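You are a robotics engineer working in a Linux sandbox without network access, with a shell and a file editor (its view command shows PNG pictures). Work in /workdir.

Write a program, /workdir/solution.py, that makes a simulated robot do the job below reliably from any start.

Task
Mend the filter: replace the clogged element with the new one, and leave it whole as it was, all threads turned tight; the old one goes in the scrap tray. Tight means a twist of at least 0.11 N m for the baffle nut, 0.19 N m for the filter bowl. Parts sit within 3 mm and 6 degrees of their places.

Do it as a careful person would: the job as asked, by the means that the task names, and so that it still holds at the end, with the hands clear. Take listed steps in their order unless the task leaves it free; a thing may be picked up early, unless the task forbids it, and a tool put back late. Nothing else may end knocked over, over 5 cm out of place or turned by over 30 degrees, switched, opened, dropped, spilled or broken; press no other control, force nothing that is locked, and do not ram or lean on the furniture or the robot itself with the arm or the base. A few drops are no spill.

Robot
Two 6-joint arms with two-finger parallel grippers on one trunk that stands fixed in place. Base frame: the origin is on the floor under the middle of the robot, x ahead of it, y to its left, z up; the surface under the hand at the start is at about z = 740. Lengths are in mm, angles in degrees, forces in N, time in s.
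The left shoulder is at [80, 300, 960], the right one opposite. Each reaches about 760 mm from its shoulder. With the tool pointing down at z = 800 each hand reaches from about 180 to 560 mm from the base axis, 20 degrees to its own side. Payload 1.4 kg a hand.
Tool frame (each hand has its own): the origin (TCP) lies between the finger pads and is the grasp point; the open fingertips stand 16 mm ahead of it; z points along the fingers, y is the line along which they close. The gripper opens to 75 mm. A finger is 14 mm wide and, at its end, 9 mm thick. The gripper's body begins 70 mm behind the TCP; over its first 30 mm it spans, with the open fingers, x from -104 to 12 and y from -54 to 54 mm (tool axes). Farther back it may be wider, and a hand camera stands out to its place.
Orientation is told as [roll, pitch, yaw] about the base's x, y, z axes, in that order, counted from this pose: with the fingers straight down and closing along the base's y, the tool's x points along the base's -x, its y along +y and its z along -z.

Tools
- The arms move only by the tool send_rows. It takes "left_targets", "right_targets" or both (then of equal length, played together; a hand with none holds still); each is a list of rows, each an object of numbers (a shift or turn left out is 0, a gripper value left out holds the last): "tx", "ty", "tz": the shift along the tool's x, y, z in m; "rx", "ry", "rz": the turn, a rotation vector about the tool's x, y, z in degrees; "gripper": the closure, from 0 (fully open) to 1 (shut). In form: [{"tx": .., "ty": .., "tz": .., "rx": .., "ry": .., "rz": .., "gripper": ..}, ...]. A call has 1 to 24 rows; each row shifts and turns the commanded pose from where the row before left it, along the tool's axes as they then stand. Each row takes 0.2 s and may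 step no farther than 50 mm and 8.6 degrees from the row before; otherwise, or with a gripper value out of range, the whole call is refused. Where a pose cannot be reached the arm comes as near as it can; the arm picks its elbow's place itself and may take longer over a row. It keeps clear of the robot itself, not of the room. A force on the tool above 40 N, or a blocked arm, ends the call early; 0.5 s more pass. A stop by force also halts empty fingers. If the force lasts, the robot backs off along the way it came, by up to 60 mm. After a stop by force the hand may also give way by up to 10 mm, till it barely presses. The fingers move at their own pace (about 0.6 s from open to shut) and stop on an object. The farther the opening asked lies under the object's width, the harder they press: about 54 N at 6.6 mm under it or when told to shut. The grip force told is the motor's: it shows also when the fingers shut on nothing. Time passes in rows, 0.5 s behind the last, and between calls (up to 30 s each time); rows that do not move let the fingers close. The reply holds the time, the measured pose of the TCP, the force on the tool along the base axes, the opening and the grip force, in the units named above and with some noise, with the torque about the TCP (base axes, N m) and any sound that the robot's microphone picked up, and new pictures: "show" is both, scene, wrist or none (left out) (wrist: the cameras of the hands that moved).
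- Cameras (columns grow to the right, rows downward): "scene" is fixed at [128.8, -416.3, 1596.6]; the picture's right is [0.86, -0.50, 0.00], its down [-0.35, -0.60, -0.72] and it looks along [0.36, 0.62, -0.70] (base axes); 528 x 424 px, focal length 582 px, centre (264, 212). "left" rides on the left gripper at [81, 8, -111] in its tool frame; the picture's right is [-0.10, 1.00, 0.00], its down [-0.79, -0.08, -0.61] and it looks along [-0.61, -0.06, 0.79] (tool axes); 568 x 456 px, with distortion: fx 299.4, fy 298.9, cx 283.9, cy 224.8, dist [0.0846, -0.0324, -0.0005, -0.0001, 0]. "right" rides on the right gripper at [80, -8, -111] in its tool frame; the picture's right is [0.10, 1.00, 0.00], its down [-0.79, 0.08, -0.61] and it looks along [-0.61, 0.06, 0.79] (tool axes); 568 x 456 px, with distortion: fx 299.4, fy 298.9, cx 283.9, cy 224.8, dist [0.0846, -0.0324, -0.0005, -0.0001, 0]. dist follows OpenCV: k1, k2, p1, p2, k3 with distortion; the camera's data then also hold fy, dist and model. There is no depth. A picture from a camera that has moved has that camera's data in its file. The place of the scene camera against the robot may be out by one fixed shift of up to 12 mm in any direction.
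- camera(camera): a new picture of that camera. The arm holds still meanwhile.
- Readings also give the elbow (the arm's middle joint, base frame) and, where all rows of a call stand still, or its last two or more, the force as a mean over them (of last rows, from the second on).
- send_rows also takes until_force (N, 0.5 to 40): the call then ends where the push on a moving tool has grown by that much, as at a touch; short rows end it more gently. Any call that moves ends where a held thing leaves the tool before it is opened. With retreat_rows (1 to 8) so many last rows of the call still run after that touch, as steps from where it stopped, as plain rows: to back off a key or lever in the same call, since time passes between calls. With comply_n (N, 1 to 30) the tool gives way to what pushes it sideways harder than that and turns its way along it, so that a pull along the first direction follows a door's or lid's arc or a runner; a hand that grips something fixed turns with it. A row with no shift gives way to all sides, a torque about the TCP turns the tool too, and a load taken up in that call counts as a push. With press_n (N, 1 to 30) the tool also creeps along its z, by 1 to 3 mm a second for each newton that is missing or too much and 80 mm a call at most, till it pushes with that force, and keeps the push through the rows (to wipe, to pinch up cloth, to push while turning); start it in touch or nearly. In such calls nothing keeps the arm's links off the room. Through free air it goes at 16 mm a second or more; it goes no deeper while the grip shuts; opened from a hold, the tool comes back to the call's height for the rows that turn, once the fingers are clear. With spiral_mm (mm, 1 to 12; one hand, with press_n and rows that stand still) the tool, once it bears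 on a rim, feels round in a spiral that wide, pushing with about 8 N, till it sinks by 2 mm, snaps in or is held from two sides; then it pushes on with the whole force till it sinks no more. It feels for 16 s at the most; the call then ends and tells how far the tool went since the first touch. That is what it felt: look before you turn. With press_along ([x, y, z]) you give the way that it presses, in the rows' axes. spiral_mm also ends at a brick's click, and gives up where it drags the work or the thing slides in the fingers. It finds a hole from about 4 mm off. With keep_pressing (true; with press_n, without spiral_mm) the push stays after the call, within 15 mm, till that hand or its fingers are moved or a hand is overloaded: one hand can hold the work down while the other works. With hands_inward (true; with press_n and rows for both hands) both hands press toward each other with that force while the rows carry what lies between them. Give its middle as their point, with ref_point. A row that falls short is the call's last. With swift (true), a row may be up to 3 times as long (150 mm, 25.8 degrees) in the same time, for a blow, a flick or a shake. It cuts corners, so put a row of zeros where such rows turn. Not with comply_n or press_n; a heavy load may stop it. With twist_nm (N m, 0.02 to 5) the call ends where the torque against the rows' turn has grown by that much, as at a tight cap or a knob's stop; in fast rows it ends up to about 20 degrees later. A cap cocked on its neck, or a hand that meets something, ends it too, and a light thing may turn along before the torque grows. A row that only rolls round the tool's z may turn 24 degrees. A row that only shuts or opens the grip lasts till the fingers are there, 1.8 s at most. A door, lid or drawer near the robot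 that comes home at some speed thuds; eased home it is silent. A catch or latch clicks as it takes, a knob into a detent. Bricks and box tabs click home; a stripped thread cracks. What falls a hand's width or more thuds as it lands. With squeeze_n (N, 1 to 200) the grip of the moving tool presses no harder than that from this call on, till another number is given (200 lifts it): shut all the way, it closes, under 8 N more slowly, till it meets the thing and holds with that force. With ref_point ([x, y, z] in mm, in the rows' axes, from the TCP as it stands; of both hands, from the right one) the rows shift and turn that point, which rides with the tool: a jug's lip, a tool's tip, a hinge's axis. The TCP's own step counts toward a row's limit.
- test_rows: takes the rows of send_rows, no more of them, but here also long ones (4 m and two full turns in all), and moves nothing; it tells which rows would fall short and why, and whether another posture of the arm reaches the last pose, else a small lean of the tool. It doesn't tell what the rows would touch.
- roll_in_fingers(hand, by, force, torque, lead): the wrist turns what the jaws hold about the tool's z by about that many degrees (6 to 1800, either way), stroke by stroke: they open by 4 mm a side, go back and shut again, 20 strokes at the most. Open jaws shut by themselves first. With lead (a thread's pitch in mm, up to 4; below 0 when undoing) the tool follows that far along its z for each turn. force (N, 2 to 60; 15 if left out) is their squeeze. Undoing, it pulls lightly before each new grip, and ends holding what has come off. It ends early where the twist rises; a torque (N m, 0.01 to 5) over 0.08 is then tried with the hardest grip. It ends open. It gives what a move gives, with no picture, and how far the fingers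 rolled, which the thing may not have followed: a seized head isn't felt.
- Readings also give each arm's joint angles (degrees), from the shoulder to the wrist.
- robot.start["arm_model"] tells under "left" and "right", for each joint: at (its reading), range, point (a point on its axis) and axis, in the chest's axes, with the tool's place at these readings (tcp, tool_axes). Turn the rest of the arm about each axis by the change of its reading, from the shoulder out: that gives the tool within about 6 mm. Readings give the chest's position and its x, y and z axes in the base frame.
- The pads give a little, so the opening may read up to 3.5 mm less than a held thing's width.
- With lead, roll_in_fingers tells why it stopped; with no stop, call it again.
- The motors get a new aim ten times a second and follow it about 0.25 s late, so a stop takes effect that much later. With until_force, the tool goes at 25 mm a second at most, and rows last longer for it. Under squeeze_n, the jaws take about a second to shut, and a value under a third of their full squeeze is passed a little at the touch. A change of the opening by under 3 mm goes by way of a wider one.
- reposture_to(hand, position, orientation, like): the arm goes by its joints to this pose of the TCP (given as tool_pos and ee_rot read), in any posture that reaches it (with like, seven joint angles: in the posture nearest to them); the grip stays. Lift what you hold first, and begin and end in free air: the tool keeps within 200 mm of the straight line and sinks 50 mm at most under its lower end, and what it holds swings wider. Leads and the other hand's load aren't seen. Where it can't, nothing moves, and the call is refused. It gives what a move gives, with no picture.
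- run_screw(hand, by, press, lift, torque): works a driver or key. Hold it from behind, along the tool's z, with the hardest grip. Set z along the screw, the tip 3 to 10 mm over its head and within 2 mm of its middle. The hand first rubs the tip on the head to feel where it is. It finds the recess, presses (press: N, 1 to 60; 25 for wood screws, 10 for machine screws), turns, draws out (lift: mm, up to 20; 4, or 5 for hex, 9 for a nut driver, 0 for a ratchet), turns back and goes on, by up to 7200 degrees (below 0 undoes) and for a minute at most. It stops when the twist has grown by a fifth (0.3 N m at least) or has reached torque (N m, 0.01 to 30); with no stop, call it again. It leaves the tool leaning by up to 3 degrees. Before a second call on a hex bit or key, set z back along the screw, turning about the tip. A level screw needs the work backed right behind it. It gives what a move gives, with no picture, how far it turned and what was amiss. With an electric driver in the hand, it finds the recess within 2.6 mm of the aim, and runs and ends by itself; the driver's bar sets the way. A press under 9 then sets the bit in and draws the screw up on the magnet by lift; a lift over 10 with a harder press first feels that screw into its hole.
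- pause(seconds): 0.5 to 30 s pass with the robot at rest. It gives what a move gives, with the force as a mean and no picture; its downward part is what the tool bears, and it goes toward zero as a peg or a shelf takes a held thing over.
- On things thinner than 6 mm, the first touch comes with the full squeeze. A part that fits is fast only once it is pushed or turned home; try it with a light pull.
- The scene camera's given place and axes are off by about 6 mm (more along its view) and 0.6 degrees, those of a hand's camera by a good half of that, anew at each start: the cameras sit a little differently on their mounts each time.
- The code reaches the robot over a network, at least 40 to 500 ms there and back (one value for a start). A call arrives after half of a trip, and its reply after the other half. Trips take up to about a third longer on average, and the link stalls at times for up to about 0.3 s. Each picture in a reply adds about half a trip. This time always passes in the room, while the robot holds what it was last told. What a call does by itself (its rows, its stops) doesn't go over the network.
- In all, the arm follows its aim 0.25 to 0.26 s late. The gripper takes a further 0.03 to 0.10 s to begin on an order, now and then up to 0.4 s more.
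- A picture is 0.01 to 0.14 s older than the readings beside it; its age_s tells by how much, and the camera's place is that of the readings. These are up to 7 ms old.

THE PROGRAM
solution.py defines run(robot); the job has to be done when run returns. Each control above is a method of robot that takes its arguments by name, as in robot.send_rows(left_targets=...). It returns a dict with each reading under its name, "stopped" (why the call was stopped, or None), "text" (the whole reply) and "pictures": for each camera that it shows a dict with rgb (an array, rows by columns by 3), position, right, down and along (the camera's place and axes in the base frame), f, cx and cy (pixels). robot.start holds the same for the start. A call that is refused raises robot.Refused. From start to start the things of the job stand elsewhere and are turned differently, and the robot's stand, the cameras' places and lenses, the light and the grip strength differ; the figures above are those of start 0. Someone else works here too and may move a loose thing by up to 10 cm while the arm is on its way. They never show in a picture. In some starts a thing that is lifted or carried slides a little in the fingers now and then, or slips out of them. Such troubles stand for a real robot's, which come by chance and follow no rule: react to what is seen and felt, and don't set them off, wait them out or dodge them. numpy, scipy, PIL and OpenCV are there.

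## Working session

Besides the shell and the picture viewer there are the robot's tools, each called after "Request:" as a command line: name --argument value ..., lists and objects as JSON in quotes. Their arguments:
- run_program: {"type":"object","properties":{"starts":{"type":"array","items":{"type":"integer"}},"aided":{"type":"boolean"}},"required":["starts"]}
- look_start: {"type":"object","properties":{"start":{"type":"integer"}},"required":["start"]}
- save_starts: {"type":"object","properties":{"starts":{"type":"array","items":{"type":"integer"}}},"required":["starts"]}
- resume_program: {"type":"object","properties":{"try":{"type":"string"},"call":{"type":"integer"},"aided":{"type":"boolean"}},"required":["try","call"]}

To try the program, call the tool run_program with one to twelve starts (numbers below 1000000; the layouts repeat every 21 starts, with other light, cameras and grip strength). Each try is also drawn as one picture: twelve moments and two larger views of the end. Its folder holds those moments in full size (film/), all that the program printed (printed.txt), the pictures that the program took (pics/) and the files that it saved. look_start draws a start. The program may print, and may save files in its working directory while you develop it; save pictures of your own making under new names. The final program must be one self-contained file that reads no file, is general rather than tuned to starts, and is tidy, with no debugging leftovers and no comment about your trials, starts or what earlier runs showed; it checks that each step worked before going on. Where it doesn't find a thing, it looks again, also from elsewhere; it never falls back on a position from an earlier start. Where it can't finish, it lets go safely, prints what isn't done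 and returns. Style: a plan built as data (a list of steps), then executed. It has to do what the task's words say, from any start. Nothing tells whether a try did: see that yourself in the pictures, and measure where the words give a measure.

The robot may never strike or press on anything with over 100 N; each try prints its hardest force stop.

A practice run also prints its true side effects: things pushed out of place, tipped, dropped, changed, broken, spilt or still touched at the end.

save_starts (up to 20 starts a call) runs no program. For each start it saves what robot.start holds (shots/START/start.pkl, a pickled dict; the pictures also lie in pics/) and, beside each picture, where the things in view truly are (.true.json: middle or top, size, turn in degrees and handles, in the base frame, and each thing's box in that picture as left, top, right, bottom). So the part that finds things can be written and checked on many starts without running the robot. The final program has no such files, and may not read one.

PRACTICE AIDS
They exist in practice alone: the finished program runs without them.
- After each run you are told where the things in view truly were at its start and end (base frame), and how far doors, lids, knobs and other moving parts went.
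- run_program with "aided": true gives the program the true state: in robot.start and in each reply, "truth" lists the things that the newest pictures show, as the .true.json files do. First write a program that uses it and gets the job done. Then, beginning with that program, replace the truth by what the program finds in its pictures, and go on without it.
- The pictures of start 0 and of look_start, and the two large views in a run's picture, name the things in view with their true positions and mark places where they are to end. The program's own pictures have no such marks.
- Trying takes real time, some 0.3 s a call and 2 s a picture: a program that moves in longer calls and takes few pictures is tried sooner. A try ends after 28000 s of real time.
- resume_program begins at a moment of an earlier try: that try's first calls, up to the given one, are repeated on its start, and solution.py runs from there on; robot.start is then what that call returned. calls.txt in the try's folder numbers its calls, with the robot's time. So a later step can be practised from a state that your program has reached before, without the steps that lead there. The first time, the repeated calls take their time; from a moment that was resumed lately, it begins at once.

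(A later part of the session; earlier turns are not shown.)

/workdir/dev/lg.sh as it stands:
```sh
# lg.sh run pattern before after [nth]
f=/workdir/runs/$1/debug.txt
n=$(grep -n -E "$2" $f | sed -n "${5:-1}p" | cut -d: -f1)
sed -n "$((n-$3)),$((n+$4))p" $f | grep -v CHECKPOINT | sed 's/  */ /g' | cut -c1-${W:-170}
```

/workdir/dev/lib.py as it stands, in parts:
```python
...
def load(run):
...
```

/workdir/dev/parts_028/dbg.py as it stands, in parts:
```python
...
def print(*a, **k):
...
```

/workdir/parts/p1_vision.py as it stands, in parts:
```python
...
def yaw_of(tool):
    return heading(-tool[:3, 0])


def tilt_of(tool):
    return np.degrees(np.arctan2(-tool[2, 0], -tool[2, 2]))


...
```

Request:
run_program --starts '[0,1,4,5,7,9]' --aided true

```text
start 0: the program ran to its end; ended at 899 s after 195 calls; force stops 0; side effects: none; picture: runs/029_start0/film.png
truly, at the start (base frame, mm): element middle [517.0, 20.0, 756.0], turned -23.0 degrees; baffle nut middle [498.0, 120.0, 842.0], turned -90.0 degrees; filter bowl middle [498.0, 120.0, 844.0], turned -90.0 degrees; clogged element middle [498.0, 120.0, 820.0], turned -90.0 degrees; scrap tray top [528.0, 320.0, 744.0], turned -90.0 degrees; scrap tray middle [528.0, 320.0, 757.0], turned -90.0 degrees; feed cylinder middle [498.0, -533.0, 754.0], turned -90.0 degrees; leaflet middle [718.0, 111.0, 873.0], turned -91.0 degrees; light sensor middle [652.0, -555.0, 761.0], turned -90.0 degrees; pusher middle [588.0, -597.0, 752.0], turned -90.0 degrees
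truly, at the end (base frame, mm): element middle [354.0, -97.0, 753.0], turned 81.0 degrees; baffle nut middle [498.0, 120.0, 842.0], turned -90.0 degrees; filter bowl middle [498.0, 120.0, 844.0], turned -90.0 degrees; clogged element middle [498.0, 120.0, 820.0], turned -90.0 degrees; scrap tray top [528.0, 320.0, 744.0], turned -90.0 degrees; scrap tray middle [528.0, 320.0, 757.0], turned -90.0 degrees; feed cylinder middle [498.0, -533.0, 754.0], turned -90.0 degrees
The drop ('new element', 0) at [375.  40. 740.] tilt -22
Trouble at 'drop new element 0': dropped on purpose.
Trouble at 'drop new element 0': the new element has been moved.
Trouble at 'drop new element 0': the new element doesn't stand where it was put.
Trouble at 'drop new element 0': the new element can't be found.
Trouble at 'drop new element 0': the new element can't be found.
Trouble at 'drop new element 0': the new element can't be found.
Not done: drop new element 0; drop new element 1; drop new element 2; aside; off bowl; drop bowl 0; drop bowl 1; drop bowl 2; aside; off baffle nut; drop baffle nut 0; drop baffle nut 1; aside; off clogged element; drop clogged element 0; scrap the clogged element.

start 1: the program ran to its end; ended at 894 s after 243 calls; force stops 0; side effects: none; picture: runs/029_start1/film.png
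truly, at the start (base frame, mm): element middle [461.0, 63.0, 756.0], turned -168.0 degrees; baffle nut middle [437.0, -55.0, 842.0], turned -135.0 degrees; filter bowl middle [437.0, -55.0, 844.0], turned -135.0 degrees; clogged element middle [437.0, -55.0, 820.0], turned -135.0 degrees; scrap tray top [600.0, 65.0, 744.0], turned -135.0 degrees; leaflet middle [625.0, -158.0, 873.0], turned -133.0 degrees; scrap tray middle [600.0, 65.0, 757.0], turned -135.0 degrees
truly, at the end (base frame, mm): element middle [389.0, 41.0, 753.0], turned -128.0 degrees; baffle nut middle [437.0, -55.0, 842.0], turned -135.0 degrees; filter bowl middle [437.0, -55.0, 844.0], turned -135.0 degrees; clogged element middle [437.0, -55.0, 820.0], turned -135.0 degrees; scrap tray top [600.0, 65.0, 744.0], turned -135.0 degrees; leaflet middle [625.0, -158.0, 873.0], turned -133.0 degrees
The new element is back in the hand: (array([-2.66,  0.1 , 26.15]), 30)
The drop ('new element', 1) at [525. 160. 740.] tilt 72
Trouble at 'drop new element 1': dropped on purpose.
Trouble at 'drop new element 1': a pose is out of the left arm's reach.
The new element is back in the hand: (array([-1.67, -0.23, 29.91]), 30)
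The drop ('new element', 2) at [350.  30. 740.] tilt 10
Trouble at 'drop new element 2': dropped on purpose.
Trouble at 'drop new element 2': the new element doesn't stand where it was put.
Trouble at 'drop new element 2': the new element can't be found.
Trouble at 'drop new element 2': the new element can't be found.
Trouble at 'drop new element 2': the new element doesn't stand where it was put.
Trouble at 'drop new element 2': the new element has been moved.
Not done: drop new element 2; aside; off bowl; drop bowl 0; drop bowl 1; drop bowl 2; aside; off baffle nut; drop baffle nut 0; drop baffle nut 1; aside; off clogged element; drop clogged element 0; scrap the clogged element.

start 4: the program ran to its end; ended at 780 s after 189 calls; force stops 0; side effects: none; picture: runs/029_start4/film.png
truly, at the start (base frame, mm): element middle [571.0, 8.0, 756.0], turned 30.0 degrees; baffle nut middle [498.0, 120.0, 842.0], turned -90.0 degrees; filter bowl middle [498.0, 120.0, 844.0], turned -90.0 degrees; clogged element middle [498.0, 120.0, 820.0], turned -90.0 degrees; scrap tray top [528.0, 320.0, 744.0], turned -90.0 degrees; scrap tray middle [528.0, 320.0, 757.0], turned -90.0 degrees; feed cylinder middle [498.0, -533.0, 754.0], turned -90.0 degrees; light sensor middle [652.0, -555.0, 761.0], turned -90.0 degrees; pusher middle [588.0, -597.0, 752.0], turned -90.0 degrees
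truly, at the end (base frame, mm): element middle [355.0, -93.0, 753.0], turned -103.0 degrees; baffle nut middle [498.0, 120.0, 842.0], turned -90.0 degrees; filter bowl middle [498.0, 120.0, 844.0], turned -90.0 degrees; clogged element middle [498.0, 120.0, 820.0], turned -90.0 degrees; scrap tray top [528.0, 320.0, 744.0], turned -90.0 degrees; scrap tray middle [528.0, 320.0, 757.0], turned -90.0 degrees; feed cylinder middle [498.0, -533.0, 754.0], turned -90.0 degrees
The drop ('new element', 0) at [375. 125. 740.] tilt -22
Trouble at 'drop new element 0': dropped on purpose.
Trouble at 'drop new element 0': the new element can't be found.
Trouble at 'drop new element 0': the new element doesn't stand where it was put.
Trouble at 'drop new element 0': the new element has been moved.
Trouble at 'drop new element 0': the new element can't be found.
Trouble at 'drop new element 0': the new element doesn't stand where it was put.
Not done: drop new element 0; drop new element 1; drop new element 2; aside; off bowl; drop bowl 0; drop bowl 1; drop bowl 2; aside; off baffle nut; drop baffle nut 0; drop baffle nut 1; aside; off clogged element; drop clogged element 0; scrap the clogged element.

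start 5: the program ran to its end; ended at 1176 s after 350 calls; force stops 0; side effects: none; picture: runs/029_start5/film.png
truly, at the start (base frame, mm): element middle [533.0, -249.0, 756.0], turned -97.0 degrees; baffle nut middle [498.0, 20.0, 842.0], turned -90.0 degrees; filter bowl middle [498.0, 20.0, 844.0], turned -90.0 degrees; clogged element middle [498.0, 20.0, 820.0], turned -90.0 degrees; scrap tray top [528.0, 220.0, 744.0], turned -90.0 degrees; scrap tray middle [528.0, 220.0, 757.0], turned -90.0 degrees; feed cylinder middle [498.0, -633.0, 754.0], turned -90.0 degrees; light sensor middle [652.0, -590.0, 761.0], turned -90.0 degrees; light sensor middle [652.0, -655.0, 761.0], turned -90.0 degrees
truly, at the end (base frame, mm): element middle [428.0, 62.0, 753.0], turned -105.0 degrees; baffle nut middle [498.0, 20.0, 842.0], turned -90.0 degrees; filter bowl middle [498.0, 20.0, 844.0], turned -90.0 degrees; clogged element middle [498.0, 20.0, 820.0], turned -90.0 degrees; scrap tray top [528.0, 220.0, 744.0], turned -90.0 degrees; scrap tray middle [528.0, 220.0, 757.0], turned -90.0 degrees
The drop ('new element', 0) at [385. -65. 740.] tilt -22
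Trouble at 'drop new element 0': dropped on purpose.
The new element is back in the hand: (array([-2.49,  0.5 , 25.93]), 34)
The drop ('new element', 1) at [390.  75. 740.] tilt 72
Trouble at 'drop new element 1': dropped on purpose.
Trouble at 'drop new element 1': the new element has been moved.
Trouble at 'drop new element 1': the new element has been moved.
Trouble at 'drop new element 1': the new element has been moved.
Trouble at 'drop new element 1': the new element has been moved.
The new element is back in the hand: (array([-2.22,  0.06, 26.97]), 29)
The drop ('new element', 2) at [380. 105. 740.] tilt 10
Trouble at 'drop new element 2': dropped on purpose.
Trouble at 'drop new element 2': the new element can't be found.
Trouble at 'drop new element 2': the new element can't be found.
Trouble at 'drop new element 2': the new element can't be found.
Trouble at 'drop new element 2': the new element doesn't stand where it was put.
Trouble at 'drop new element 2': the new element has been moved.
Not done: drop new element 2; aside; off bowl; drop bowl 0; drop bowl 1; drop bowl 2; aside; off baffle nut; drop baffle nut 0; drop baffle nut 1; aside; off clogged element; drop clogged element 0; scrap the clogged element.

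start 7: the program ran to its end; ended at 493 s after 135 calls; force stops 0; side effects: none; picture: runs/029_start7/film.png
truly, at the start (base frame, mm): element middle [448.0, -176.0, 756.0], turned -10.0 degrees; baffle nut middle [498.0, 70.0, 842.0], turned -90.0 degrees; filter bowl middle [498.0, 70.0, 844.0], turned -90.0 degrees; clogged element middle [498.0, 70.0, 820.0], turned -90.0 degrees; scrap tray top [528.0, 270.0, 744.0], turned -90.0 degrees; scrap tray middle [528.0, 270.0, 757.0], turned -90.0 degrees; feed cylinder middle [498.0, -583.0, 754.0], turned -90.0 degrees; light sensor middle [652.0, -605.0, 761.0], turned -90.0 degrees; pusher middle [588.0, -647.0, 752.0], turned -90.0 degrees
truly, at the end (base frame, mm): element middle [403.0, -97.0, 753.0], turned 2.0 degrees; baffle nut middle [498.0, 70.0, 842.0], turned -90.0 degrees; filter bowl middle [498.0, 70.0, 844.0], turned -90.0 degrees; clogged element middle [498.0, 70.0, 820.0], turned -90.0 degrees; scrap tray top [528.0, 270.0, 744.0], turned -90.0 degrees; scrap tray middle [528.0, 270.0, 757.0], turned -90.0 degrees; feed cylinder middle [498.0, -583.0, 754.0], turned -90.0 degrees
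The drop ('new element', 0) at [ 410. -100.  740.] tilt -22
Trouble at 'drop new element 0': dropped on purpose.
Trouble at 'drop new element 0': the new element has been moved.
Trouble at 'drop new element 0': the new element has been moved.
Trouble at 'drop new element 0': the new element has been moved.
Trouble at 'drop new element 0': the new element has been moved.
Trouble at 'drop new element 0': the new element has been moved.
Not done: drop new element 0; drop new element 1; drop new element 2; aside; off bowl; drop bowl 0; drop bowl 1; drop bowl 2; aside; off baffle nut; drop baffle nut 0; drop baffle nut 1; aside; off clogged element; drop clogged element 0; scrap the clogged element.

start 9: the program ran to its end; ended at 1051 s after 276 calls; force stops 0; side effects: none; picture: runs/029_start9/film.png
truly, at the start (base frame, mm): element middle [369.0, -175.0, 756.0], turned -159.0 degrees; baffle nut middle [437.0, -55.0, 842.0], turned -135.0 degrees; filter bowl middle [437.0, -55.0, 844.0], turned -135.0 degrees; clogged element middle [437.0, -55.0, 820.0], turned -135.0 degrees; scrap tray top [600.0, 65.0, 744.0], turned -135.0 degrees; scrap tray middle [600.0, 65.0, 757.0], turned -135.0 degrees; leaflet middle [714.0, -178.0, 873.0], turned -129.0 degrees
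truly, at the end (base frame, mm): element middle [391.0, 48.0, 753.0], turned 49.0 degrees; baffle nut middle [437.0, -55.0, 842.0], turned -135.0 degrees; filter bowl middle [437.0, -55.0, 844.0], turned -135.0 degrees; clogged element middle [437.0, -55.0, 820.0], turned -135.0 degrees; scrap tray top [600.0, 65.0, 744.0], turned -135.0 degrees
The drop ('new element', 0) at [370.  50. 740.] tilt -22
Trouble at 'drop new element 0': dropped on purpose.
The new element is back in the hand: (array([-1.66,  0.1 , 27.47]), 29)
The drop ('new element', 1) at [490. 145. 740.] tilt 72
Trouble at 'drop new element 1': dropped on purpose.
Trouble at 'drop new element 1': the new element can't be found.
Trouble at 'drop new element 1': the new element doesn't stand where it was put.
Trouble at 'drop new element 1': the new element can't be found.
Trouble at 'drop new element 1': the new element can't be found.
Trouble at 'drop new element 1': the new element doesn't stand where it was put.
Not done: drop new element 1; drop new element 2; aside; off bowl; drop bowl 0; drop bowl 1; drop bowl 2; aside; off baffle nut; drop baffle nut 0; drop baffle nut 1; aside; off clogged element; drop clogged element 0; scrap the clogged element.
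```

```bash
cd /workdir; W=200 sh dev/lg.sh 029_start0 "dropped on" 0 110 1 | sed "s/\['head.*//" | grep -v "TRUTH\|near.*share=0.[5]" | cut -c1-150; cat > dev/tl.py <<'E'
# tl.py run name first last : truth of a part by shot
import sys;sys.path.insert(0,'/workdir/dev')
from lib import *
d=pickle.load(open(f'/workdir/runs/{sys.argv[1]}/log.pkl','rb'))
for i in range(int(sys.argv[3]),min(int(sys.argv[4]),len(d['shots']))):
    r=d['shots'][i];print(i,r['time'],r['side'][0],r['pose'][:3,3].round(),'tilt %.0f yaw %.0f'%(tilt_of(r['pose']),yaw_of(r['pose'])),'w',r['width'],[(t['centre'],t['tilt'],t['yaw']) for t in r['truth'] if t['name']==sys.argv[2] and 'centre' in t],'%.2f'%max([0]+[f[3] for f in r['fits'] if f[0]=='near']))
E
python3 dev/tl.py 029_start0 element 8 34
```

```text
Trouble at 'drop new element 0': dropped on purpose.
 39 t=73.8 l p=[375.54 41.57 806.57] lead=[-0.01 0.04 -0.02 0. 0.01 0. ] F=[0.2, -0.2, 0.5] T=[0.0, 0.03, 0.02] w=0.0 g=41.4 
 40 t=75.5 l p=[375.54 41.57 806.57] lead=[0. 0. 0. 0. 0. 0.] F=[-0.5, 0.4, 0.4] T=[-0.01, -0.02, -0.02] w=55.0 g=0.1 
 41 t=81.3 l p=[457.49 135.46 901.3 ] lead=[-0.21 0.85 0.27 -0.42 -0.32 0.75] F=[0.1, -0.5, 0.5] T=[0.06, -0.05, 0.01] w=75.0 g=0.1 
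 fit#11 locate x=[ 0.84 0.75 0.4 -0.07 0.17 -0.37] share=1.00 n=76 merit=0.94
 43 t=85.0 l p=[298.09 107.46 987.49] lead=[ 0.43 -0.65 -0.94 0.42 -0.22 0.74] F=[0.5, 0.7, -1.9] T=[-0.01, -0.01, -0.01] w=75.0 g=0.1 
 fit#12 locate x=[ 0.47 1.3 -1.33 -0.2 -0.26 0.32] share=0.98 n=126 merit=0.92
 45 t=98.2 l p=[264.34 76.05 990.05] lead=[ 0.43 -0.55 -0.49 0.29 0.01 0.72] F=[-1.0, -0.1, -0.1] T=[-0.02, -0.04, -0.06] w=75.0 g=0.1 
 fit#13 locate x=[-1.39 -0.36 -0.33 -0.02 -0.05 -0.1 ] share=0.96 n=131 merit=0.92
 47 t=109.7 l p=[359.67 146.1 987.29] lead=[-0.14 0.74 -1.16 0.7 0.33 0.41] F=[-1.5, 0.3, -1.0] T=[-0.02, -0.01, -0.03] w=75.0 g=0.0 
 fit#14 locate x=[-0.18 -1.08 0.2 -0.12 -0.16 -0.15] share=0.98 n=131 merit=0.93
 49 t=122.5 l p=[376.45 -1.36 988.13] lead=[ 0.06 0.48 -0.6 0.3 -0.23 -0.66] F=[-2.5, 2.5, -1.0] T=[0.0, -0.01, 0.02] w=75.0 g=0.0 
 fit#15 locate x=[ 0.75 0.49 -0.29 0.36 0.15 0.3 ] share=1.00 n=77 merit=0.94
 51 t=136.6 l p=[289.23 319.78 981.97] lead=[-0.2 -0.17 0.51 0.1 -0.42 -0.39] F=[1.1, -0.2, -0.1] T=[0.02, 0.0, 0.06] w=75.0 g=0.0 
 52 t=141.0 r p=[278.7 91.95 989.12] lead=[-0.1 1.42 -1.98 1.09 -0.48 -0.94] F=[-0.7, -1.8, 0.4] T=[0.01, 0.0, -0.01] w=75.0 g=0.1 
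 fit#16 locate x=[-1.6 13.35 2.47 1.03 -5.21 -1.81] share=0.99 n=134 merit=0.93
 54 t=157.1 r p=[ 289.74 -320.7 975.69] lead=[-0.05 -0.29 -0.63 0.43 -0.53 -0.45] F=[-0.9, 0.2, -0.8] T=[0.0, 0.04, -0.05] w=75.0 g=0.1 
 55 t=160.3 l p=[463.56 177.54 989.63] lead=[ 0.02 0.93 -0.98 0.75 -0.16 -0.63] F=[-2.9, 1.2, -1.2] T=[-0.03, 0.0, 0.05] w=75.0 g=0.0 
 fit#17 locate x=[0.37 1.3 0.67 0.03 0.05 0.07] share=0.97 n=133 merit=0.90
 57 t=174.0 l p=[279.7 -95.35 991.19] lead=[-0.18 -0.02 0.94 -0.35 -0.39 -0.74] F=[-2.3, 3.7, -1.4] T=[-0.03, 0.0, 0.05] w=75.0 g=0.1 
 fit#18 locate x=[0. 0. 0. 0. 0. 0.] share=0.00 n=0 merit=-inf
 fit#18 near x=[ 13.98 -19.47 11.89 0.21 0.36 -0. ] share=0.82 n=14 merit=0.59
 fit#18 near x=[ 13.98 -19.47 11.89 0.21 0.36 -0. ] share=0.82 n=14 merit=0.59
 fit#18 near x=[32.97 20.96 3.3 -0.14 0.48 13.43] share=0.61 n=22 merit=0.40
 fit#18 near x=[-0.33 5.36 -0.32 1.46 -2.37 -5.49] share=0.61 n=22 merit=0.46
 fit#18 near x=[30.12 16.27 4.26 -0.81 2.68 12.31] share=0.61 n=22 merit=0.44
 59 t=186.7 l p=[349.11 279.61 989.93] lead=[ 0.15 0.78 -0.58 -0.19 -0.53 -0.3 ] F=[0.0, 0.0, -1.0] T=[0.02, -0.02, 0.08] w=75.0 g=0.0 
 fit#19 locate x=[ 0.68 -0.91 -0.88 -0.16 -0.09 -0.26] share=0.98 n=122 merit=0.93
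 fit#19 near x=[ 9.14 -7.73 -7.37 1.19 -0.59 13.7 ] share=0.66 n=42 merit=0.52
 fit#19 near x=[ 1.76 -4.73 -7.11 2.2 -1.02 16.21] share=0.66 n=42 merit=0.55
 fit#19 near x=[ 2.64 -5.31 -6.91 3.52 -0.44 -11.89] share=0.66 n=42 merit=0.56
 61 t=198.5 l p=[292.9 321.36 983.36] lead=[-0.03 -1.05 1.48 -0.02 -0.63 -0.38] F=[1.0, -0.2, 1.0] T=[0.04, 0.02, 0.02] w=75.0 g=0.0 
 62 t=201.7 r p=[ 461.88 -179.15 989.03] lead=[ 0.1 1.11 -1.44 0.6 -0.32 -0.56] F=[-1.9, -1.0, -1.0] T=[0.0, -0.03, 0.01] w=75.0 g=0.1 
 fit#20 locate x=[ 0.77 -10.17 0.41 -2.34 0.92 -0.13] share=0.98 n=92 merit=0.93
 fit#20 near x=[ -1. 1.4 -1.53 -0.83 2.44 -21.46] share=0.69 n=44 merit=0.55
 fit#20 near x=[-3.45 2.29 -2.33 -0.07 2.64 7.41] share=0.66 n=42 merit=0.54
 64 t=215.7 r p=[ 352.32 -255.63 992.33] lead=[-0.07 -0.83 1.17 -0.8 -0.45 -0.4 ] F=[0.8, 0.1, 1.7] T=[-0.03, 0.02, 0.02] w=75.0 g=0.0 
 fit#21 locate x=[-1.13 -1.7 0.22 0.07 0.02 0.34] share=1.00 n=136 merit=0.96
 fit#21 near x=[ 1.66 -0.91 2.49 -5.33 1.87 5.38] share=0.80 n=51 merit=0.62
 fit#21 near x=[-2.01 -2.16 1.21 -5.8 2.03 5.33] share=0.84 n=54 merit=0.62
 found new element at [374.68 32.2 741.21] axis [-0.28 -0.96 0. ]
===== drop new element 0 1_fetch t = 215.7 wall 12:31:31 cpu 113 MB 211
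 66 t=228.2 r p=[305.13 -41.15 989.74] lead=[ 0.23 0.58 -0.43 0.07 -0.09 -0.59] F=[-2.2, -2.0, -0.3] T=[-0.01, 0.01, 0.02] w=75.0 g=0.1 
 fit#22 locate x=[-0.04 1.87 -0.96 0.41 -0.17 0.06] share=1.00 n=133 merit=0.96
 fit#22 near x=[-2.19 -0.51 1.35 -2.21 0.51 -3.38] share=0.73 n=47 merit=0.54
 fit#22 near x=[-11.42 13.86 3.4 4.06 -6.25 -20.08] share=0.61 n=39 merit=0.49
 fit#22 near x=[-0.63 -1.35 0.85 -2.36 0.55 -3.53] share=0.72 n=46 merit=0.54
 68 t=241.4 r p=[263.84 -75.01 994.09] lead=[ 0.45 -0.44 1.14 -0.96 0.51 -0.62] F=[1.4, -0.1, 1.3] T=[-0.01, 0.07, -0.05] w=75.0 g=0.2 
 fit#23 locate x=[-0.4 0.26 -0.55 -0.04 0.01 -0.06] share=1.00 n=129 merit=0.96
 fit#23 near x=[-2.5 -0.97 -0.59 -2.06 1.26 28.65] share=0.80 n=51 merit=0.58
 fit#23 near x=[ 7.63 30.11 8.62 -0.54 5.51 -1.17] share=0.61 n=39 merit=0.42
 fit#23 near x=[ 0.42 1.12 -0.61 -2.19 0.55 -2.54] share=0.78 n=50 merit=0.60
 fit#23 near x=[-9.42 3.78 0.48 -0.87 4.78 0.31] share=0.61 n=39 merit=0.49
 found new element at [375.91 34.32 739.39] axis [-0.27 -0.96 0. ]
 70 t=256.6 r p=[ 286.91 -319.11 980.33] lead=[-0.29 0.6 -0.29 -1.19 -0.51 -0.66] F=[-1.0, 0.7, -1.1] T=[0.02, 0.05, 0.0] w=75.0 g=0.1 
 every row is in reach
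 best_pose left merit 165.2 at [376.7 37.17 758.23] yaw 75 tilt -25
 72 t=262.0 l p=[375.27 40.3 875.93] lead=[ 0.31 1.25 0.62 -1.03 -0.95 0.82] F=[0.8, -0.5, 0.1] T=[0.05, -0.02, -0.05] w=53.6 g=0.1 
 73 t=262.9 l p=[375.19 40.87 875.43] lead=[ 0.07 0.03 -0.17 0.1 -0. -0.1 ] F=[0.4, -0.1, -0.7] T=[-0.01, 0.02, 0.01] w=53.6 g=0.1 
Trouble at 'drop new element 0': the new element has been moved.
 76 t=266.2 l p=[375.57 41.19 875.56] lead=[ 0.04 -0. 0.01 0. -0.01 0.01] F=[-0.5, -0.1, -0.7] T=[-0.02, 0.02, -0.03] w=53.6 g=0.1 
 77 t=267.7 l p=[375.7 41.31 875.57] lead=[ 0.02 0. -0. 0. 0. -0.03] F=[0.5, 0.1, 0.6] T=[0.04, -0.02, -0.01] w=74.9 g=0.1 
===== drop new element 0 1_fetch t = 267.7 wall 12:32:52 cpu 136 MB 211
 78 t=273.0 l p=[299.34 98.02 990.42] lead=[ 0.2 -0.97 0.9 -0.73 0.57 -0.63] F=[0.9, -0.3, 1.2] T=[-0.01, 0.03, -0.03] w=74.9 g=0.0 
 fit#25 locate x=[-0.67 0.69 -0.08 -0.14 -0.1 0.19] share=0.95 n=128 merit=0.91
 80 t=287.1 l p=[264.57 73.39 992.63] lead=[ 0.32 -0.83 1.22 -0.71 0.24 -0.22] F=[0.9, -0.4, 0.6] T=[0.0, -0.01, -0.02] w=74.9 g=0.1 
 fit#26 locate x=[-0.44 0.05 0.31 -0. -0.05 0.03] share=0.97 n=132 merit=0.92
 82 t=301.9 l p=[359.87 145.64 987.75] lead=[-0.16 0.65 -0.96 0.59 0.41 0.46] F=[-1.6, 1.3, -1.2] T=[-0.02, -0.02, -0.05] w=74.9 g=0.1 
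 fit#27 locate x=[ 0.1 -1.07 -0.21 -0.07 -0.02 -0.22] share=0.98 n=131 merit=0.93
 84 t=315.9 l p=[377.98 -3.25 989.6 ] lead=[ 0.01 0.24 0.09 0.31 -0.21 -0.49] F=[-0.2, 1.1, 0.0] T=[0.0, 0.01, 0.01] w=74.9 g=0.1 
 fit#28 locate x=[ 0.74 0.42 -0.44 0.32 0.19 0.15] share=1.00 n=62 merit=0.94
 86 t=329.3 l p=[462.37 179.57 989.27] lead=[-0.06 1.16 -1.41 0.72 0.27 -0.4 ] F=[-2.5, 0.7, -0.6] T=[0.02, -0.02, 0.02] w=74.9 g=0.2 
 fit#29 locate x=[-0.37 1.03 0.89 -0.13 0. 0. ] share=0.96 n=131 merit=0.91
 88 t=345.3 l p=[278.65 -90.57 992.3 ] lead=[ 0.06 1.85 -1.97 0.86 -0.14 -0.41] F=[-1.8, 3.2, -2.4] T=[-0.04, -0.01, 0.04] w=74.9 g=0.1 
8 45.5 l [496.   4. 807.] tilt 30 yaw 28 w 54.1 [([517.0, 20.0, 756.0], 0, -23.0)] 0.84
9 48.6 l [516.  15. 772.] tilt 30 yaw 28 w 54.1 [([517.0, 20.0, 756.0], 0, -23.0)] 0.93
10 57.8 l [514.  17. 785.] tilt 30 yaw 28 w 24.2 [([514.0, 23.0, 773.0], 2, -22.0)] 0.83
11 81.3 l [457. 135. 901.] tilt 30 yaw -23 w 75.0 [([374.0, 35.0, 753.0], 90, 165.0)] 0.20
12 85.0 l [298. 107. 987.] tilt 15 yaw -39 w 75.0 [([374.0, 35.0, 753.0], 90, 165.0)] 0.53
13 98.2 l [264.  76. 990.] tilt 15 yaw -48 w 75.0 [([374.0, 35.0, 753.0], 90, 165.0)] 0.48
14 109.7 l [360. 146. 987.] tilt 15 yaw -27 w 75.0 [([374.0, 35.0, 753.0], 90, 165.0)] 0.57
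15 122.5 l [376.  -1. 988.] tilt 15 yaw -43 w 75.0 [([374.0, 35.0, 753.0], 90, 165.0)] 0.55
16 141.0 r [279.  92. 989.] tilt 15 yaw 60 w 75.0 [([374.0, 35.0, 753.0], 90, 165.0)] 0.53
17 160.3 l [464. 178. 990.] tilt 15 yaw -16 w 75.0 [([374.0, 35.0, 753.0], 90, 165.0)] 0.53
18 174.0 l [280. -95. 991.] tilt 15 yaw -60 w 75.0 [([374.0, 35.0, 753.0], 90, 165.0)] 0.82
19 186.7 l [349. 280. 990.] tilt 15 yaw -4 w 75.0 [([374.0, 35.0, 753.0], 90, 165.0)] 0.66
20 201.7 r [ 462. -179.  989.] tilt 15 yaw 16 w 75.0 [([374.0, 35.0, 753.0], 90, 165.0)] 0.69
21 215.7 r [ 352. -256.  992.] tilt 15 yaw 9 w 75.0 [([374.0, 35.0, 753.0], 90, 165.0)] 0.84
22 228.2 r [305. -41. 990.] tilt 15 yaw 46 w 75.0 [([374.0, 35.0, 753.0], 90, 165.0)] 0.73
23 241.4 r [264. -75. 994.] tilt 15 yaw 47 w 75.0 [([374.0, 35.0, 753.0], 90, 165.0)] 0.80
24 262.9 l [375.  41. 875.] tilt -24 yaw 75 w 53.6 [([374.0, 35.0, 753.0], 90, 165.0)] 0.47
25 273.0 l [299.  98. 990.] tilt 15 yaw -40 w 74.9 [([374.0, 35.0, 753.0], 90, 165.0)] 0.58
26 287.1 l [265.  73. 993.] tilt 15 yaw -48 w 74.9 [([374.0, 35.0, 753.0], 90, 165.0)] 0.48
27 301.9 l [360. 146. 988.] tilt 15 yaw -27 w 74.9 [([374.0, 35.0, 753.0], 90, 165.0)] 0.56
28 315.9 l [378.  -3. 990.] tilt 15 yaw -43 w 74.9 [([374.0, 35.0, 753.0], 90, 165.0)] 0.50
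29 329.3 l [462. 180. 989.] tilt 15 yaw -16 w 74.9 [([374.0, 35.0, 753.0], 90, 165.0)] 0.50
30 345.3 l [279. -91. 992.] tilt 15 yaw -61 w 74.9 [([374.0, 35.0, 753.0], 90, 165.0)] 0.58
31 357.3 l [348. 278. 989.] tilt 15 yaw -4 w 74.9 [([374.0, 35.0, 753.0], 90, 165.0)] 0.67
32 373.2 r [ 464. -180.  991.] tilt 15 yaw 16 w 75.0 [([374.0, 35.0, 753.0], 90, 165.0)] 0.50
33 385.3 r [ 351. -254.  993.] tilt 15 yaw 9 w 75.0 [([374.0, 35.0, 753.0], 90, 165.0)] 0.81
```

```bash
cd /workdir; ls; ls dev parts; wc -l parts/*.py; cat dev/mk.sh; cat dev/whole.py; cat dev/drop.py
```

```text
__pycache__
dev
parts
pics
runs
shots
solution.py
start0
dev:
ba.py
bowl.py
bundle.py
common.py
crop.py
drop.py
e1.py
e10.py
e11.py
e12.py
e13.py
e14.py
e2.py
e3.py
e4.py
e5.py
e6.py
e7.py
e8.py
e9.py
ed.py
eng.py
fil.py
fing.py
fr.py
fr2.py
ft.py
kin.py
lay.py
lg.sh
lib.py
m.py
m0.png
m1.png
mk.sh
mont.py
o1.py
o2.py
o3.py
o4.py
parts_028
parts_old
res.sh
setup.py
sh.py
slides.py
steps.py
summ.py
t.py
t2.py
tl.py
tone.py
tone2.py
tr.py
tri.py
whole.py
xlib.py
y.png
z.png

parts:
dbg.py
p1_vision.py
p2_arm.py
p3_models.py
p4_bench.py
p5_job.py
p6_plan.py
  124 parts/dbg.py
  316 parts/p1_vision.py
  344 parts/p2_arm.py
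  132 parts/p3_models.py
  181 parts/p4_bench.py
  554 parts/p5_job.py
   49 parts/p6_plan.py
 1700 total
cd /workdir; cat parts/p[1-6]*.py parts/dbg.py "$@" > solution.py; python3 -m py_compile solution.py


real_run = run


def run(robot):
    try:
        real_run(Spy(robot))
    finally:
        dump()


RNG = np.random.default_rng()
DROPPED = set()


def dropper(key, kind):
    def drop(job, part):
        if key in DROPPED:
            return
        DROPPED.add(key)
        arm = job.holder(part)
        spots = job.bench.free_spots(part, arm.pivots[0])[:10]
        for _ in range(60):
            spot = spots[RNG.integers(len(spots))]
            tilt, z = {0: (RNG.choice([10, 50]), 140), 1: (-22, 45 + part.hold), 2: (72, 125)}[kind]
            pose = tool_at(spot + z * UP, arm.radial(spot) + RNG.uniform(-70, 70), tilt)
            if arm.reaches([hover(pose, 60), pose]) and job.bench.clearance(job.bench.heights(part), [hover(pose, 60), pose], 60) > 10 and arm.keeps_clear([hover(pose, 60), pose]):
                job.travel(arm, pose)
                arm.load = None
                arm.jaws(75)
                arm.jaws(0)
                arm.load = part
                print(f"The drop {key} at {spot} tilt {tilt}")
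                raise Trouble("dropped on purpose")
    return drop


def report(job, part):
    arm = job.holder(part)
    print(f"The {part.name} is back in the hand: {None if arm is None else (inv(arm.grip)[:3, 3], round(tilt_of(inv(arm.grip))))}")


def drops(part, kinds):
    return [Step(f"drop {part.name} {i}", (Job.fetch, dropper((part.name, i), k), report), (part,)) for i, k in enumerate(kinds)]


def aside(part):
    return [Step("aside", (Job.set_aside,), (part,))]


def off(part):
    return [Step("off " + part.name, (Job.take_off,), (part,))]


PLAN[:] = (PLAN[:1] + drops(ELEMENT, (1, 2, 0)) + aside(ELEMENT) + off(BOWL) + drops(BOWL, (1, 2, 0)) + aside(BOWL)
           + off(NUT) + drops(NUT, (0, 0)) + aside(NUT) + off(CLOGGED) + drops(CLOGGED, (1,)) + PLAN[3:4])
```

```bash
cd /workdir; cat parts/p1_vision.py
```

```text
from contextlib import suppress
from dataclasses import dataclass
from itertools import product
from typing import Callable

import cv2
import numpy as np
from numpy.linalg import inv, norm
from scipy.spatial.transform import Rotation

TABLE = 740.0
UP = np.array([0.0, 0.0, 1.0])
DOWN_TOOL = np.diag([-1.0, 1.0, -1.0])
LIGHT, RED, BLUE = np.eye(3)
WARM = RED - 0.5 * BLUE
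ANY = np.zeros(3)


# ------------------------------------------------------------------ poses

def turn(vector):
    """Rotation matrix of a rotation vector in degrees."""
    return cv2.Rodrigues(np.radians(np.asarray(vector, float)))[0]


def turn_of(rotation):
    return np.degrees(Rotation.from_matrix(rotation).as_rotvec())


def frame(position=(0, 0, 0), rotation=np.eye(3)):
    pose = np.eye(4)
    pose[:3, :3], pose[:3, 3] = rotation, position
    return pose


def apply(pose, points):
    return np.asarray(points, float) @ pose[:3, :3].T + pose[:3, 3]


def shifted(pose, twist):
    """The pose moved by twist[:3] and turned on the spot by twist[3:], in the outer axes."""
    twist = np.r_[twist, np.zeros(6 - len(twist))]
    return frame(pose[:3, 3] + twist[:3], turn(twist[3:]) @ pose[:3, :3])


def gap(start, goal):
    """The twist that takes one pose to another."""
    return np.r_[goal[:3, 3] - start[:3, 3], turn_of(goal[:3, :3] @ start[:3, :3].T)]


def heading(vector):
    return np.degrees(np.arctan2(vector[1], vector[0]))


def level(angle):
    return np.array([np.cos(np.radians(angle)), np.sin(np.radians(angle)), 0.0])


def wrapped(angle):
    return (angle + 180) % 360 - 180


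def apart(one, other):
    """Level distance between points."""
    return norm((one - other)[..., :2], axis=-1)


def tool_at(point, yaw, tilt):
    """Tool pose whose fingers lean from straight down by tilt toward the heading yaw."""
    return frame(point, turn([0, 0, yaw]) @ turn([0, -tilt, 0]) @ DOWN_TOOL)


def yaw_of(tool):
    return heading(-tool[:3, 0])


def tilt_of(tool):
    return np.degrees(np.arctan2(-tool[2, 0], -tool[2, 2]))


# ------------------------------------------------------------------ edges and pictures
# An edge sample has four rows: point, tangent, outward direction, and the mix of the
# channels LIGHT, RED and BLUE that rises outward (ANY: a change of any kind will do).

def rise(change, mix):
    """How much a change of the channels looks like the edge that the mix describes."""
    return np.where(mix.any(-1), (change * mix).sum(-1), norm(change * [1, 2, 1.5], axis=-1) - 1.5)


def line(start, end, outward, mix, count):
    start, end = np.array(start, float), np.array(end, float)
    edges = np.zeros((count, 4, 3))
    edges[:, 0] = start + np.outer((np.arange(count) + 0.5) / count, end - start)
    edges[:, 1], edges[:, 2], edges[:, 3] = (end - start) / norm(end - start), outward, mix
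    return edges


def arc(radius, z, middle, half, outward, mix, count):
    """Part of a circle round the z axis; outward is given as (radial, axial)."""
    radial = np.array([level(middle + half * (2 * (i + 0.5) / count - 1)) for i in range(count)])
    edges = np.zeros((count, 4, 3))
    edges[:, 0], edges[:, 1] = radius * radial + z * UP, np.cross(UP, radial)
    edges[:, 2], edges[:, 3] = outward[0] * radial + outward[1] * UP, mix
    return edges


def flanks(eye, radius, low, high, mix, count):
    """The two straight outlines of a cylinder round the z axis."""
    half = np.degrees(np.arccos(min(radius / max(norm(eye[:2]), 1e-6), 0.99)))
    sides = [level(heading(eye) + sign * half) for sign in (-1, 1)]
    return np.concatenate([line(radius * u + low * UP, radius * u + high * UP, u, mix, count) for u in sides])


def drum(radius, low, high):
    return np.array([radius * level(a) + z * UP for a in range(0, 360, 20) for z in (low, high)])


def block(half_x, half_y, low, high):
    return np.array([(i * half_x, j * half_y, z) for i in (-1, 1) for j in (-1, 1) for z in (low, high)], float)


def carried(pose, edges):
    edges = edges.copy()
    edges[:, :3] = edges[:, :3] @ pose[:3, :3].T
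    edges[:, 0] += pose[:3, 3]
    return edges


def placed(outline, pose):
    """The outline of a thing that is set at this pose."""
    return lambda eye: [(carried(pose, edges), []) for edges, _ in outline(apply(inv(pose), eye))]


class Shot:
    """One picture: its lens, its pose, and the part of it that the hand hides."""

    def __init__(self, picture):
        self.rgb = np.asarray(picture["rgb"])
        r, g, b = np.moveaxis(self.rgb.astype(np.float32), 2, 0)
        self.channels = cv2.GaussianBlur(np.dstack([(r + g + b) / 3, r - g, b - (r + g) / 2]), (0, 0), 0.6)
        self.focal = np.array([picture["f"], picture.get("fy", picture["f"])])
        self.centre = np.array([picture["cx"], picture["cy"]])
        self.dist = np.array(picture.get("dist", np.zeros(5)), float)
        self.size = np.array(self.rgb.shape[1::-1])
        u, _, vt = np.linalg.svd(np.array([picture["right"], picture["down"], picture["along"]]).T)
        self.pose = frame(picture["position"], u @ vt)
        self.hidden = np.zeros(self.rgb.shape[:2], np.uint8)

    def project(self, points):
        """Pixels of points given in the camera's frame."""
        xy = points[..., :2] / np.maximum(points[..., 2:], 1)
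        r2 = np.minimum((xy ** 2).sum(-1, keepdims=True), 2.5)
        k1, k2, skew = self.dist[0], self.dist[1], self.dist[[3, 2]]
        xy = xy * (1 + k1 * r2 + k2 * r2 ** 2 + 2 * (xy @ skew)[..., None]) + r2 * skew
        return xy * self.focal + self.centre

    def sample(self, pixels):
        pixels = pixels.astype(np.float32)
        return cv2.remap(self.channels, pixels[..., 0], pixels[..., 1], cv2.INTER_LINEAR,
                         borderMode=cv2.BORDER_REPLICATE)

    def cover(self, solids, grow=2):
        """Mask of convex solids given in the camera's frame."""
        mask = np.zeros(self.rgb.shape[:2], np.uint8)
        for solid in solids:
            hull = cv2.convexHull(np.round(self.project(solid)).clip(-3000, 3000).astype(np.int32))
            cv2.fillConvexPoly(mask, hull, 1)
            if grow:
                cv2.polylines(mask, [hull], True, 1, 2 * grow)
        return mask

    def shows(self, points, mask):
        pixels = np.round(self.project(points)).astype(int)
        inside = ((pixels >= 3) & (pixels < self.size - 3)).all(-1) & (points[..., 2] > 20)
        pixels = pixels.clip(0, self.size - 1)
        return inside & (mask[pixels[..., 1], pixels[..., 0]] == 0)

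    def visible(self, view, layers):
        """Of layers [(edges, solids in front of them)], the samples that can be seen."""
        return np.concatenate([
            edges[self.shows(apply(view, edges[:, 0]), self.hidden | self.cover([apply(view, s) for s in solids]))]
            for edges, solids in layers])

    def surfaces(self):
        """Masks of the brown table, of white paper and of the red tray."""
        light, red, blue = np.moveaxis(cv2.GaussianBlur(self.channels, (0, 0), 1.2), 2, 0)
        red, blue = red / (light + 1), blue / (light + 1)
        brownish = (red > 0.03) & (red < 0.4) & (blue < -0.17) & (blue > -0.55) & (light > 40) & (self.hidden == 0)
        if brownish.sum() < 1000:
            return dict(table=brownish, paper=brownish & False, tray=red > 0.55)
        bright, warm = np.median(light[brownish]), red - np.median(red[brownish])
        cool = blue - np.median(blue[brownish])
        return dict(table=(np.hypot(warm, cool) < 0.075) & (light > 0.3 * bright),
                    paper=(np.hypot(warm + 0.15, cool - 0.2) < 0.1) & (light > bright), tray=red > 0.55)

    def marks(self, points, mask):
        """Which points of the room lie in the mask, and which can be seen at all."""
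        points = apply(inv(self.pose), points)
        return self.shows(points, self.hidden | ~mask), self.shows(points, self.hidden)

    def normals(self, edges):
        pixels = self.project(edges[:, 0])
        tangent = self.project(edges[:, 0] + 0.2 * edges[:, 1]) - pixels
        outward = self.project(edges[:, 0] + 0.2 * edges[:, 2]) - pixels
        normal = tangent[:, ::-1] * [1, -1] / (norm(tangent, axis=1, keepdims=True) + 1e-9)
        return pixels, normal * np.where((normal * outward).sum(1) < 0, -1, 1)[:, None]

    def steps(self, pixels, normal, mix, span):
        """Offset and height of the best step in the picture along each normal."""
        offsets = np.arange(-span - 1, span + 1.01, 0.5)
        ray = pixels[:, None] + normal[:, None] * offsets[:, None]
        along = (normal[:, ::-1] * [1, -1])[:, None]
        colours = sum(self.sample(ray + k * along) for k in (-1, 0, 1)) / 3
        shade = np.clip(colours[..., 0].mean(1, keepdims=True) / 120, 0.5, 1)
        slope = rise(colours[:, 2:] - colours[:, :-2], mix[:, None]) / shade
        before, here, after = slope[:, :-2], slope[:, 1:-1], slope[:, 2:]
        offsets = offsets[2:-2]
        merit = np.where((here >= before) & (here > after), here, 0) * np.exp(-0.5 * (offsets / span) ** 2)
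        best = np.arange(len(merit)), merit.argmax(1)
        a, b, c = before[best], here[best], after[best]
        found = merit.max(1) > 0
        fine = np.where(found, 0.25 * (a - c) / np.minimum(a - 2 * b + c, -1e-6), 0)
        return offsets[best[1]] + fine, np.where(found, b, 0)


class Fit:
    """The pose of an edge model in a picture.

    outline(eye) gives the model's layers as seen from eye; view(x) gives its pose in the
    camera for the unknowns x, which are expected at zero with the given covariance.
    """

    def __init__(self, shot, outline, view, covariance, reach=0, tries=3):
        self.shot, self.outline, self.view = shot, outline, view
        self.prior = inv(covariance)
        self.x, self.information = np.zeros(len(covariance)), np.zeros_like(covariance)
        self.share, self.count, self.merit = 0.0, 0, -np.inf
        for x in self.guesses(reach, tries):
            self.refine(x)

    def linearise(self, x):
        view = self.view(x)
        edges = self.shot.visible(view, self.outline(inv(view)[:3, 3]))
        pixels, normal = self.shot.normals(carried(view, edges))
        moved = [self.shot.project(apply(self.view(x + 0.01 * step), edges[:, 0])) for step in np.eye(len(x))]
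        return edges, pixels, normal, (np.stack(moved, -1) - pixels[..., None]) / 0.01

    def guesses(self, reach, tries):
        """Starting values: zero, and the best shifts of the whole outline within reach pixels."""
        zero = np.zeros(len(self.x))
        edges, pixels, normal, motion = self.linearise(zero)
        if not reach or len(edges) < 8:
            return [zero]
        ticks = np.arange(-reach, reach + 0.1, 2.0)
        shifts = np.stack(np.meshgrid(ticks, ticks), -1).reshape(-1, 1, 2)
        contrast = self.shot.sample(pixels + shifts + 2 * normal) - self.shot.sample(pixels + shifts - 2 * normal)
        merit = rise(contrast, edges[:, 3]).clip(-15, 15).mean(1)
        motion = motion.reshape(-1, len(zero))
        guesses = [zero]
        for _ in range(tries):
            shift = shifts[merit.argmax(), 0]
            merit[norm(shifts[:, 0] - shift, axis=1) < 7] = -np.inf
            guesses.append(np.linalg.solve(motion.T @ motion / len(edges) + self.prior,
                                           motion.T @ np.tile(shift, len(edges)) / len(edges)))
        return guesses

    def refine(self, x):
        for span in (7, 5, 3.5, 2.5, 2, 2):
            edges, pixels, normal, motion = self.linearise(x)
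            if len(edges) < 8:
                return
            offset, height = self.shot.steps(pixels, normal, edges[:, 3], span)
            jacobian = np.einsum("ijk,ij->ik", motion, normal)
            step = np.zeros(len(x))
            for _ in range(3):
                miss = offset - jacobian @ step
                weight = np.clip((height - 1) / 3, 0, 1) / (1 + (3 * miss / span) ** 2) / 0.8 ** 2
                information = jacobian.T @ (jacobian * weight[:, None])
                step = np.linalg.solve(information + self.prior, jacobian.T @ (weight * offset) - self.prior @ x)
            x = x + step
        good = (np.abs(miss) < 0.9) & (height > 1.5)
        merit = (np.clip(height / 5, 0, 1) * np.exp(-miss ** 2)).mean() - 0.004 * x @ self.prior @ x
        if merit > self.merit:
            self.x, self.information, self.merit = x, information, merit
            self.share, self.count = good.mean(), good.sum()
            self.debug = pixels, pixels + normal * offset[:, None], good


def fit_near(shot, outline, pose, spread, reach=14):
    """Fits an outline to a thing expected at pose; spread is the expected error in the thing's own axes."""
    fit = Fit(shot, outline, lambda x: inv(shot.pose) @ pose @ frame(x[:3], turn(x[3:])), np.diag(spread) ** 2, reach)
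    fit.pose = shot.pose @ fit.view(fit.x)
    note_fit("near", fit)
    return fit


def likely_spots(shot, outline, count=4):
    """The places on the table where an outline, with its x axis away from the camera, best matches the picture."""
    eye = shot.pose[:3, 3]
    pixels = np.stack(np.meshgrid(*[np.arange(0.0, size, 3) for size in shot.size]), -1).reshape(-1, 1, 2)
    flat = cv2.undistortPoints((pixels - shot.centre) / shot.focal, np.eye(3), shot.dist)[:, 0]
    rays = np.c_[flat, np.ones(len(flat))] @ shot.pose[:3, :3].T
    rays = rays[(rays[:, 2] < -0.3 * norm(rays, axis=1)) & (norm(rays[:, :2], axis=1) > 0.05)]
    spots = eye + rays * (TABLE - eye[2]) / rays[:, 2:]
    away = rays * [1, 1, 0] / norm(rays[:, :2], axis=1, keepdims=True)
    axes = np.stack([away, np.cross(UP, away), 0 * away + UP], 1) @ shot.pose[:3, :3]
    edges = np.concatenate([layer for layer, _ in outline(np.array([-200, 0, eye[2] - TABLE]))])[::2]
    points = apply(inv(shot.pose), spots)[:, None] + edges[:, 0] @ axes
    outward = edges[:, 2] @ axes * points[..., 2:] * 2 / shot.focal[0]
    contrast = shot.sample(shot.project(points + outward)) - shot.sample(shot.project(points - outward))
    merit = (rise(contrast, edges[:, 3]).clip(-10, 20) * shot.shows(points, shot.hidden)).mean(1)
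    best = []
    while len(best) < count and merit.max() > 7:
        best.append(spots[merit.argmax()])
        merit[apart(spots, best[-1]) < 30] = 0
    return best
```

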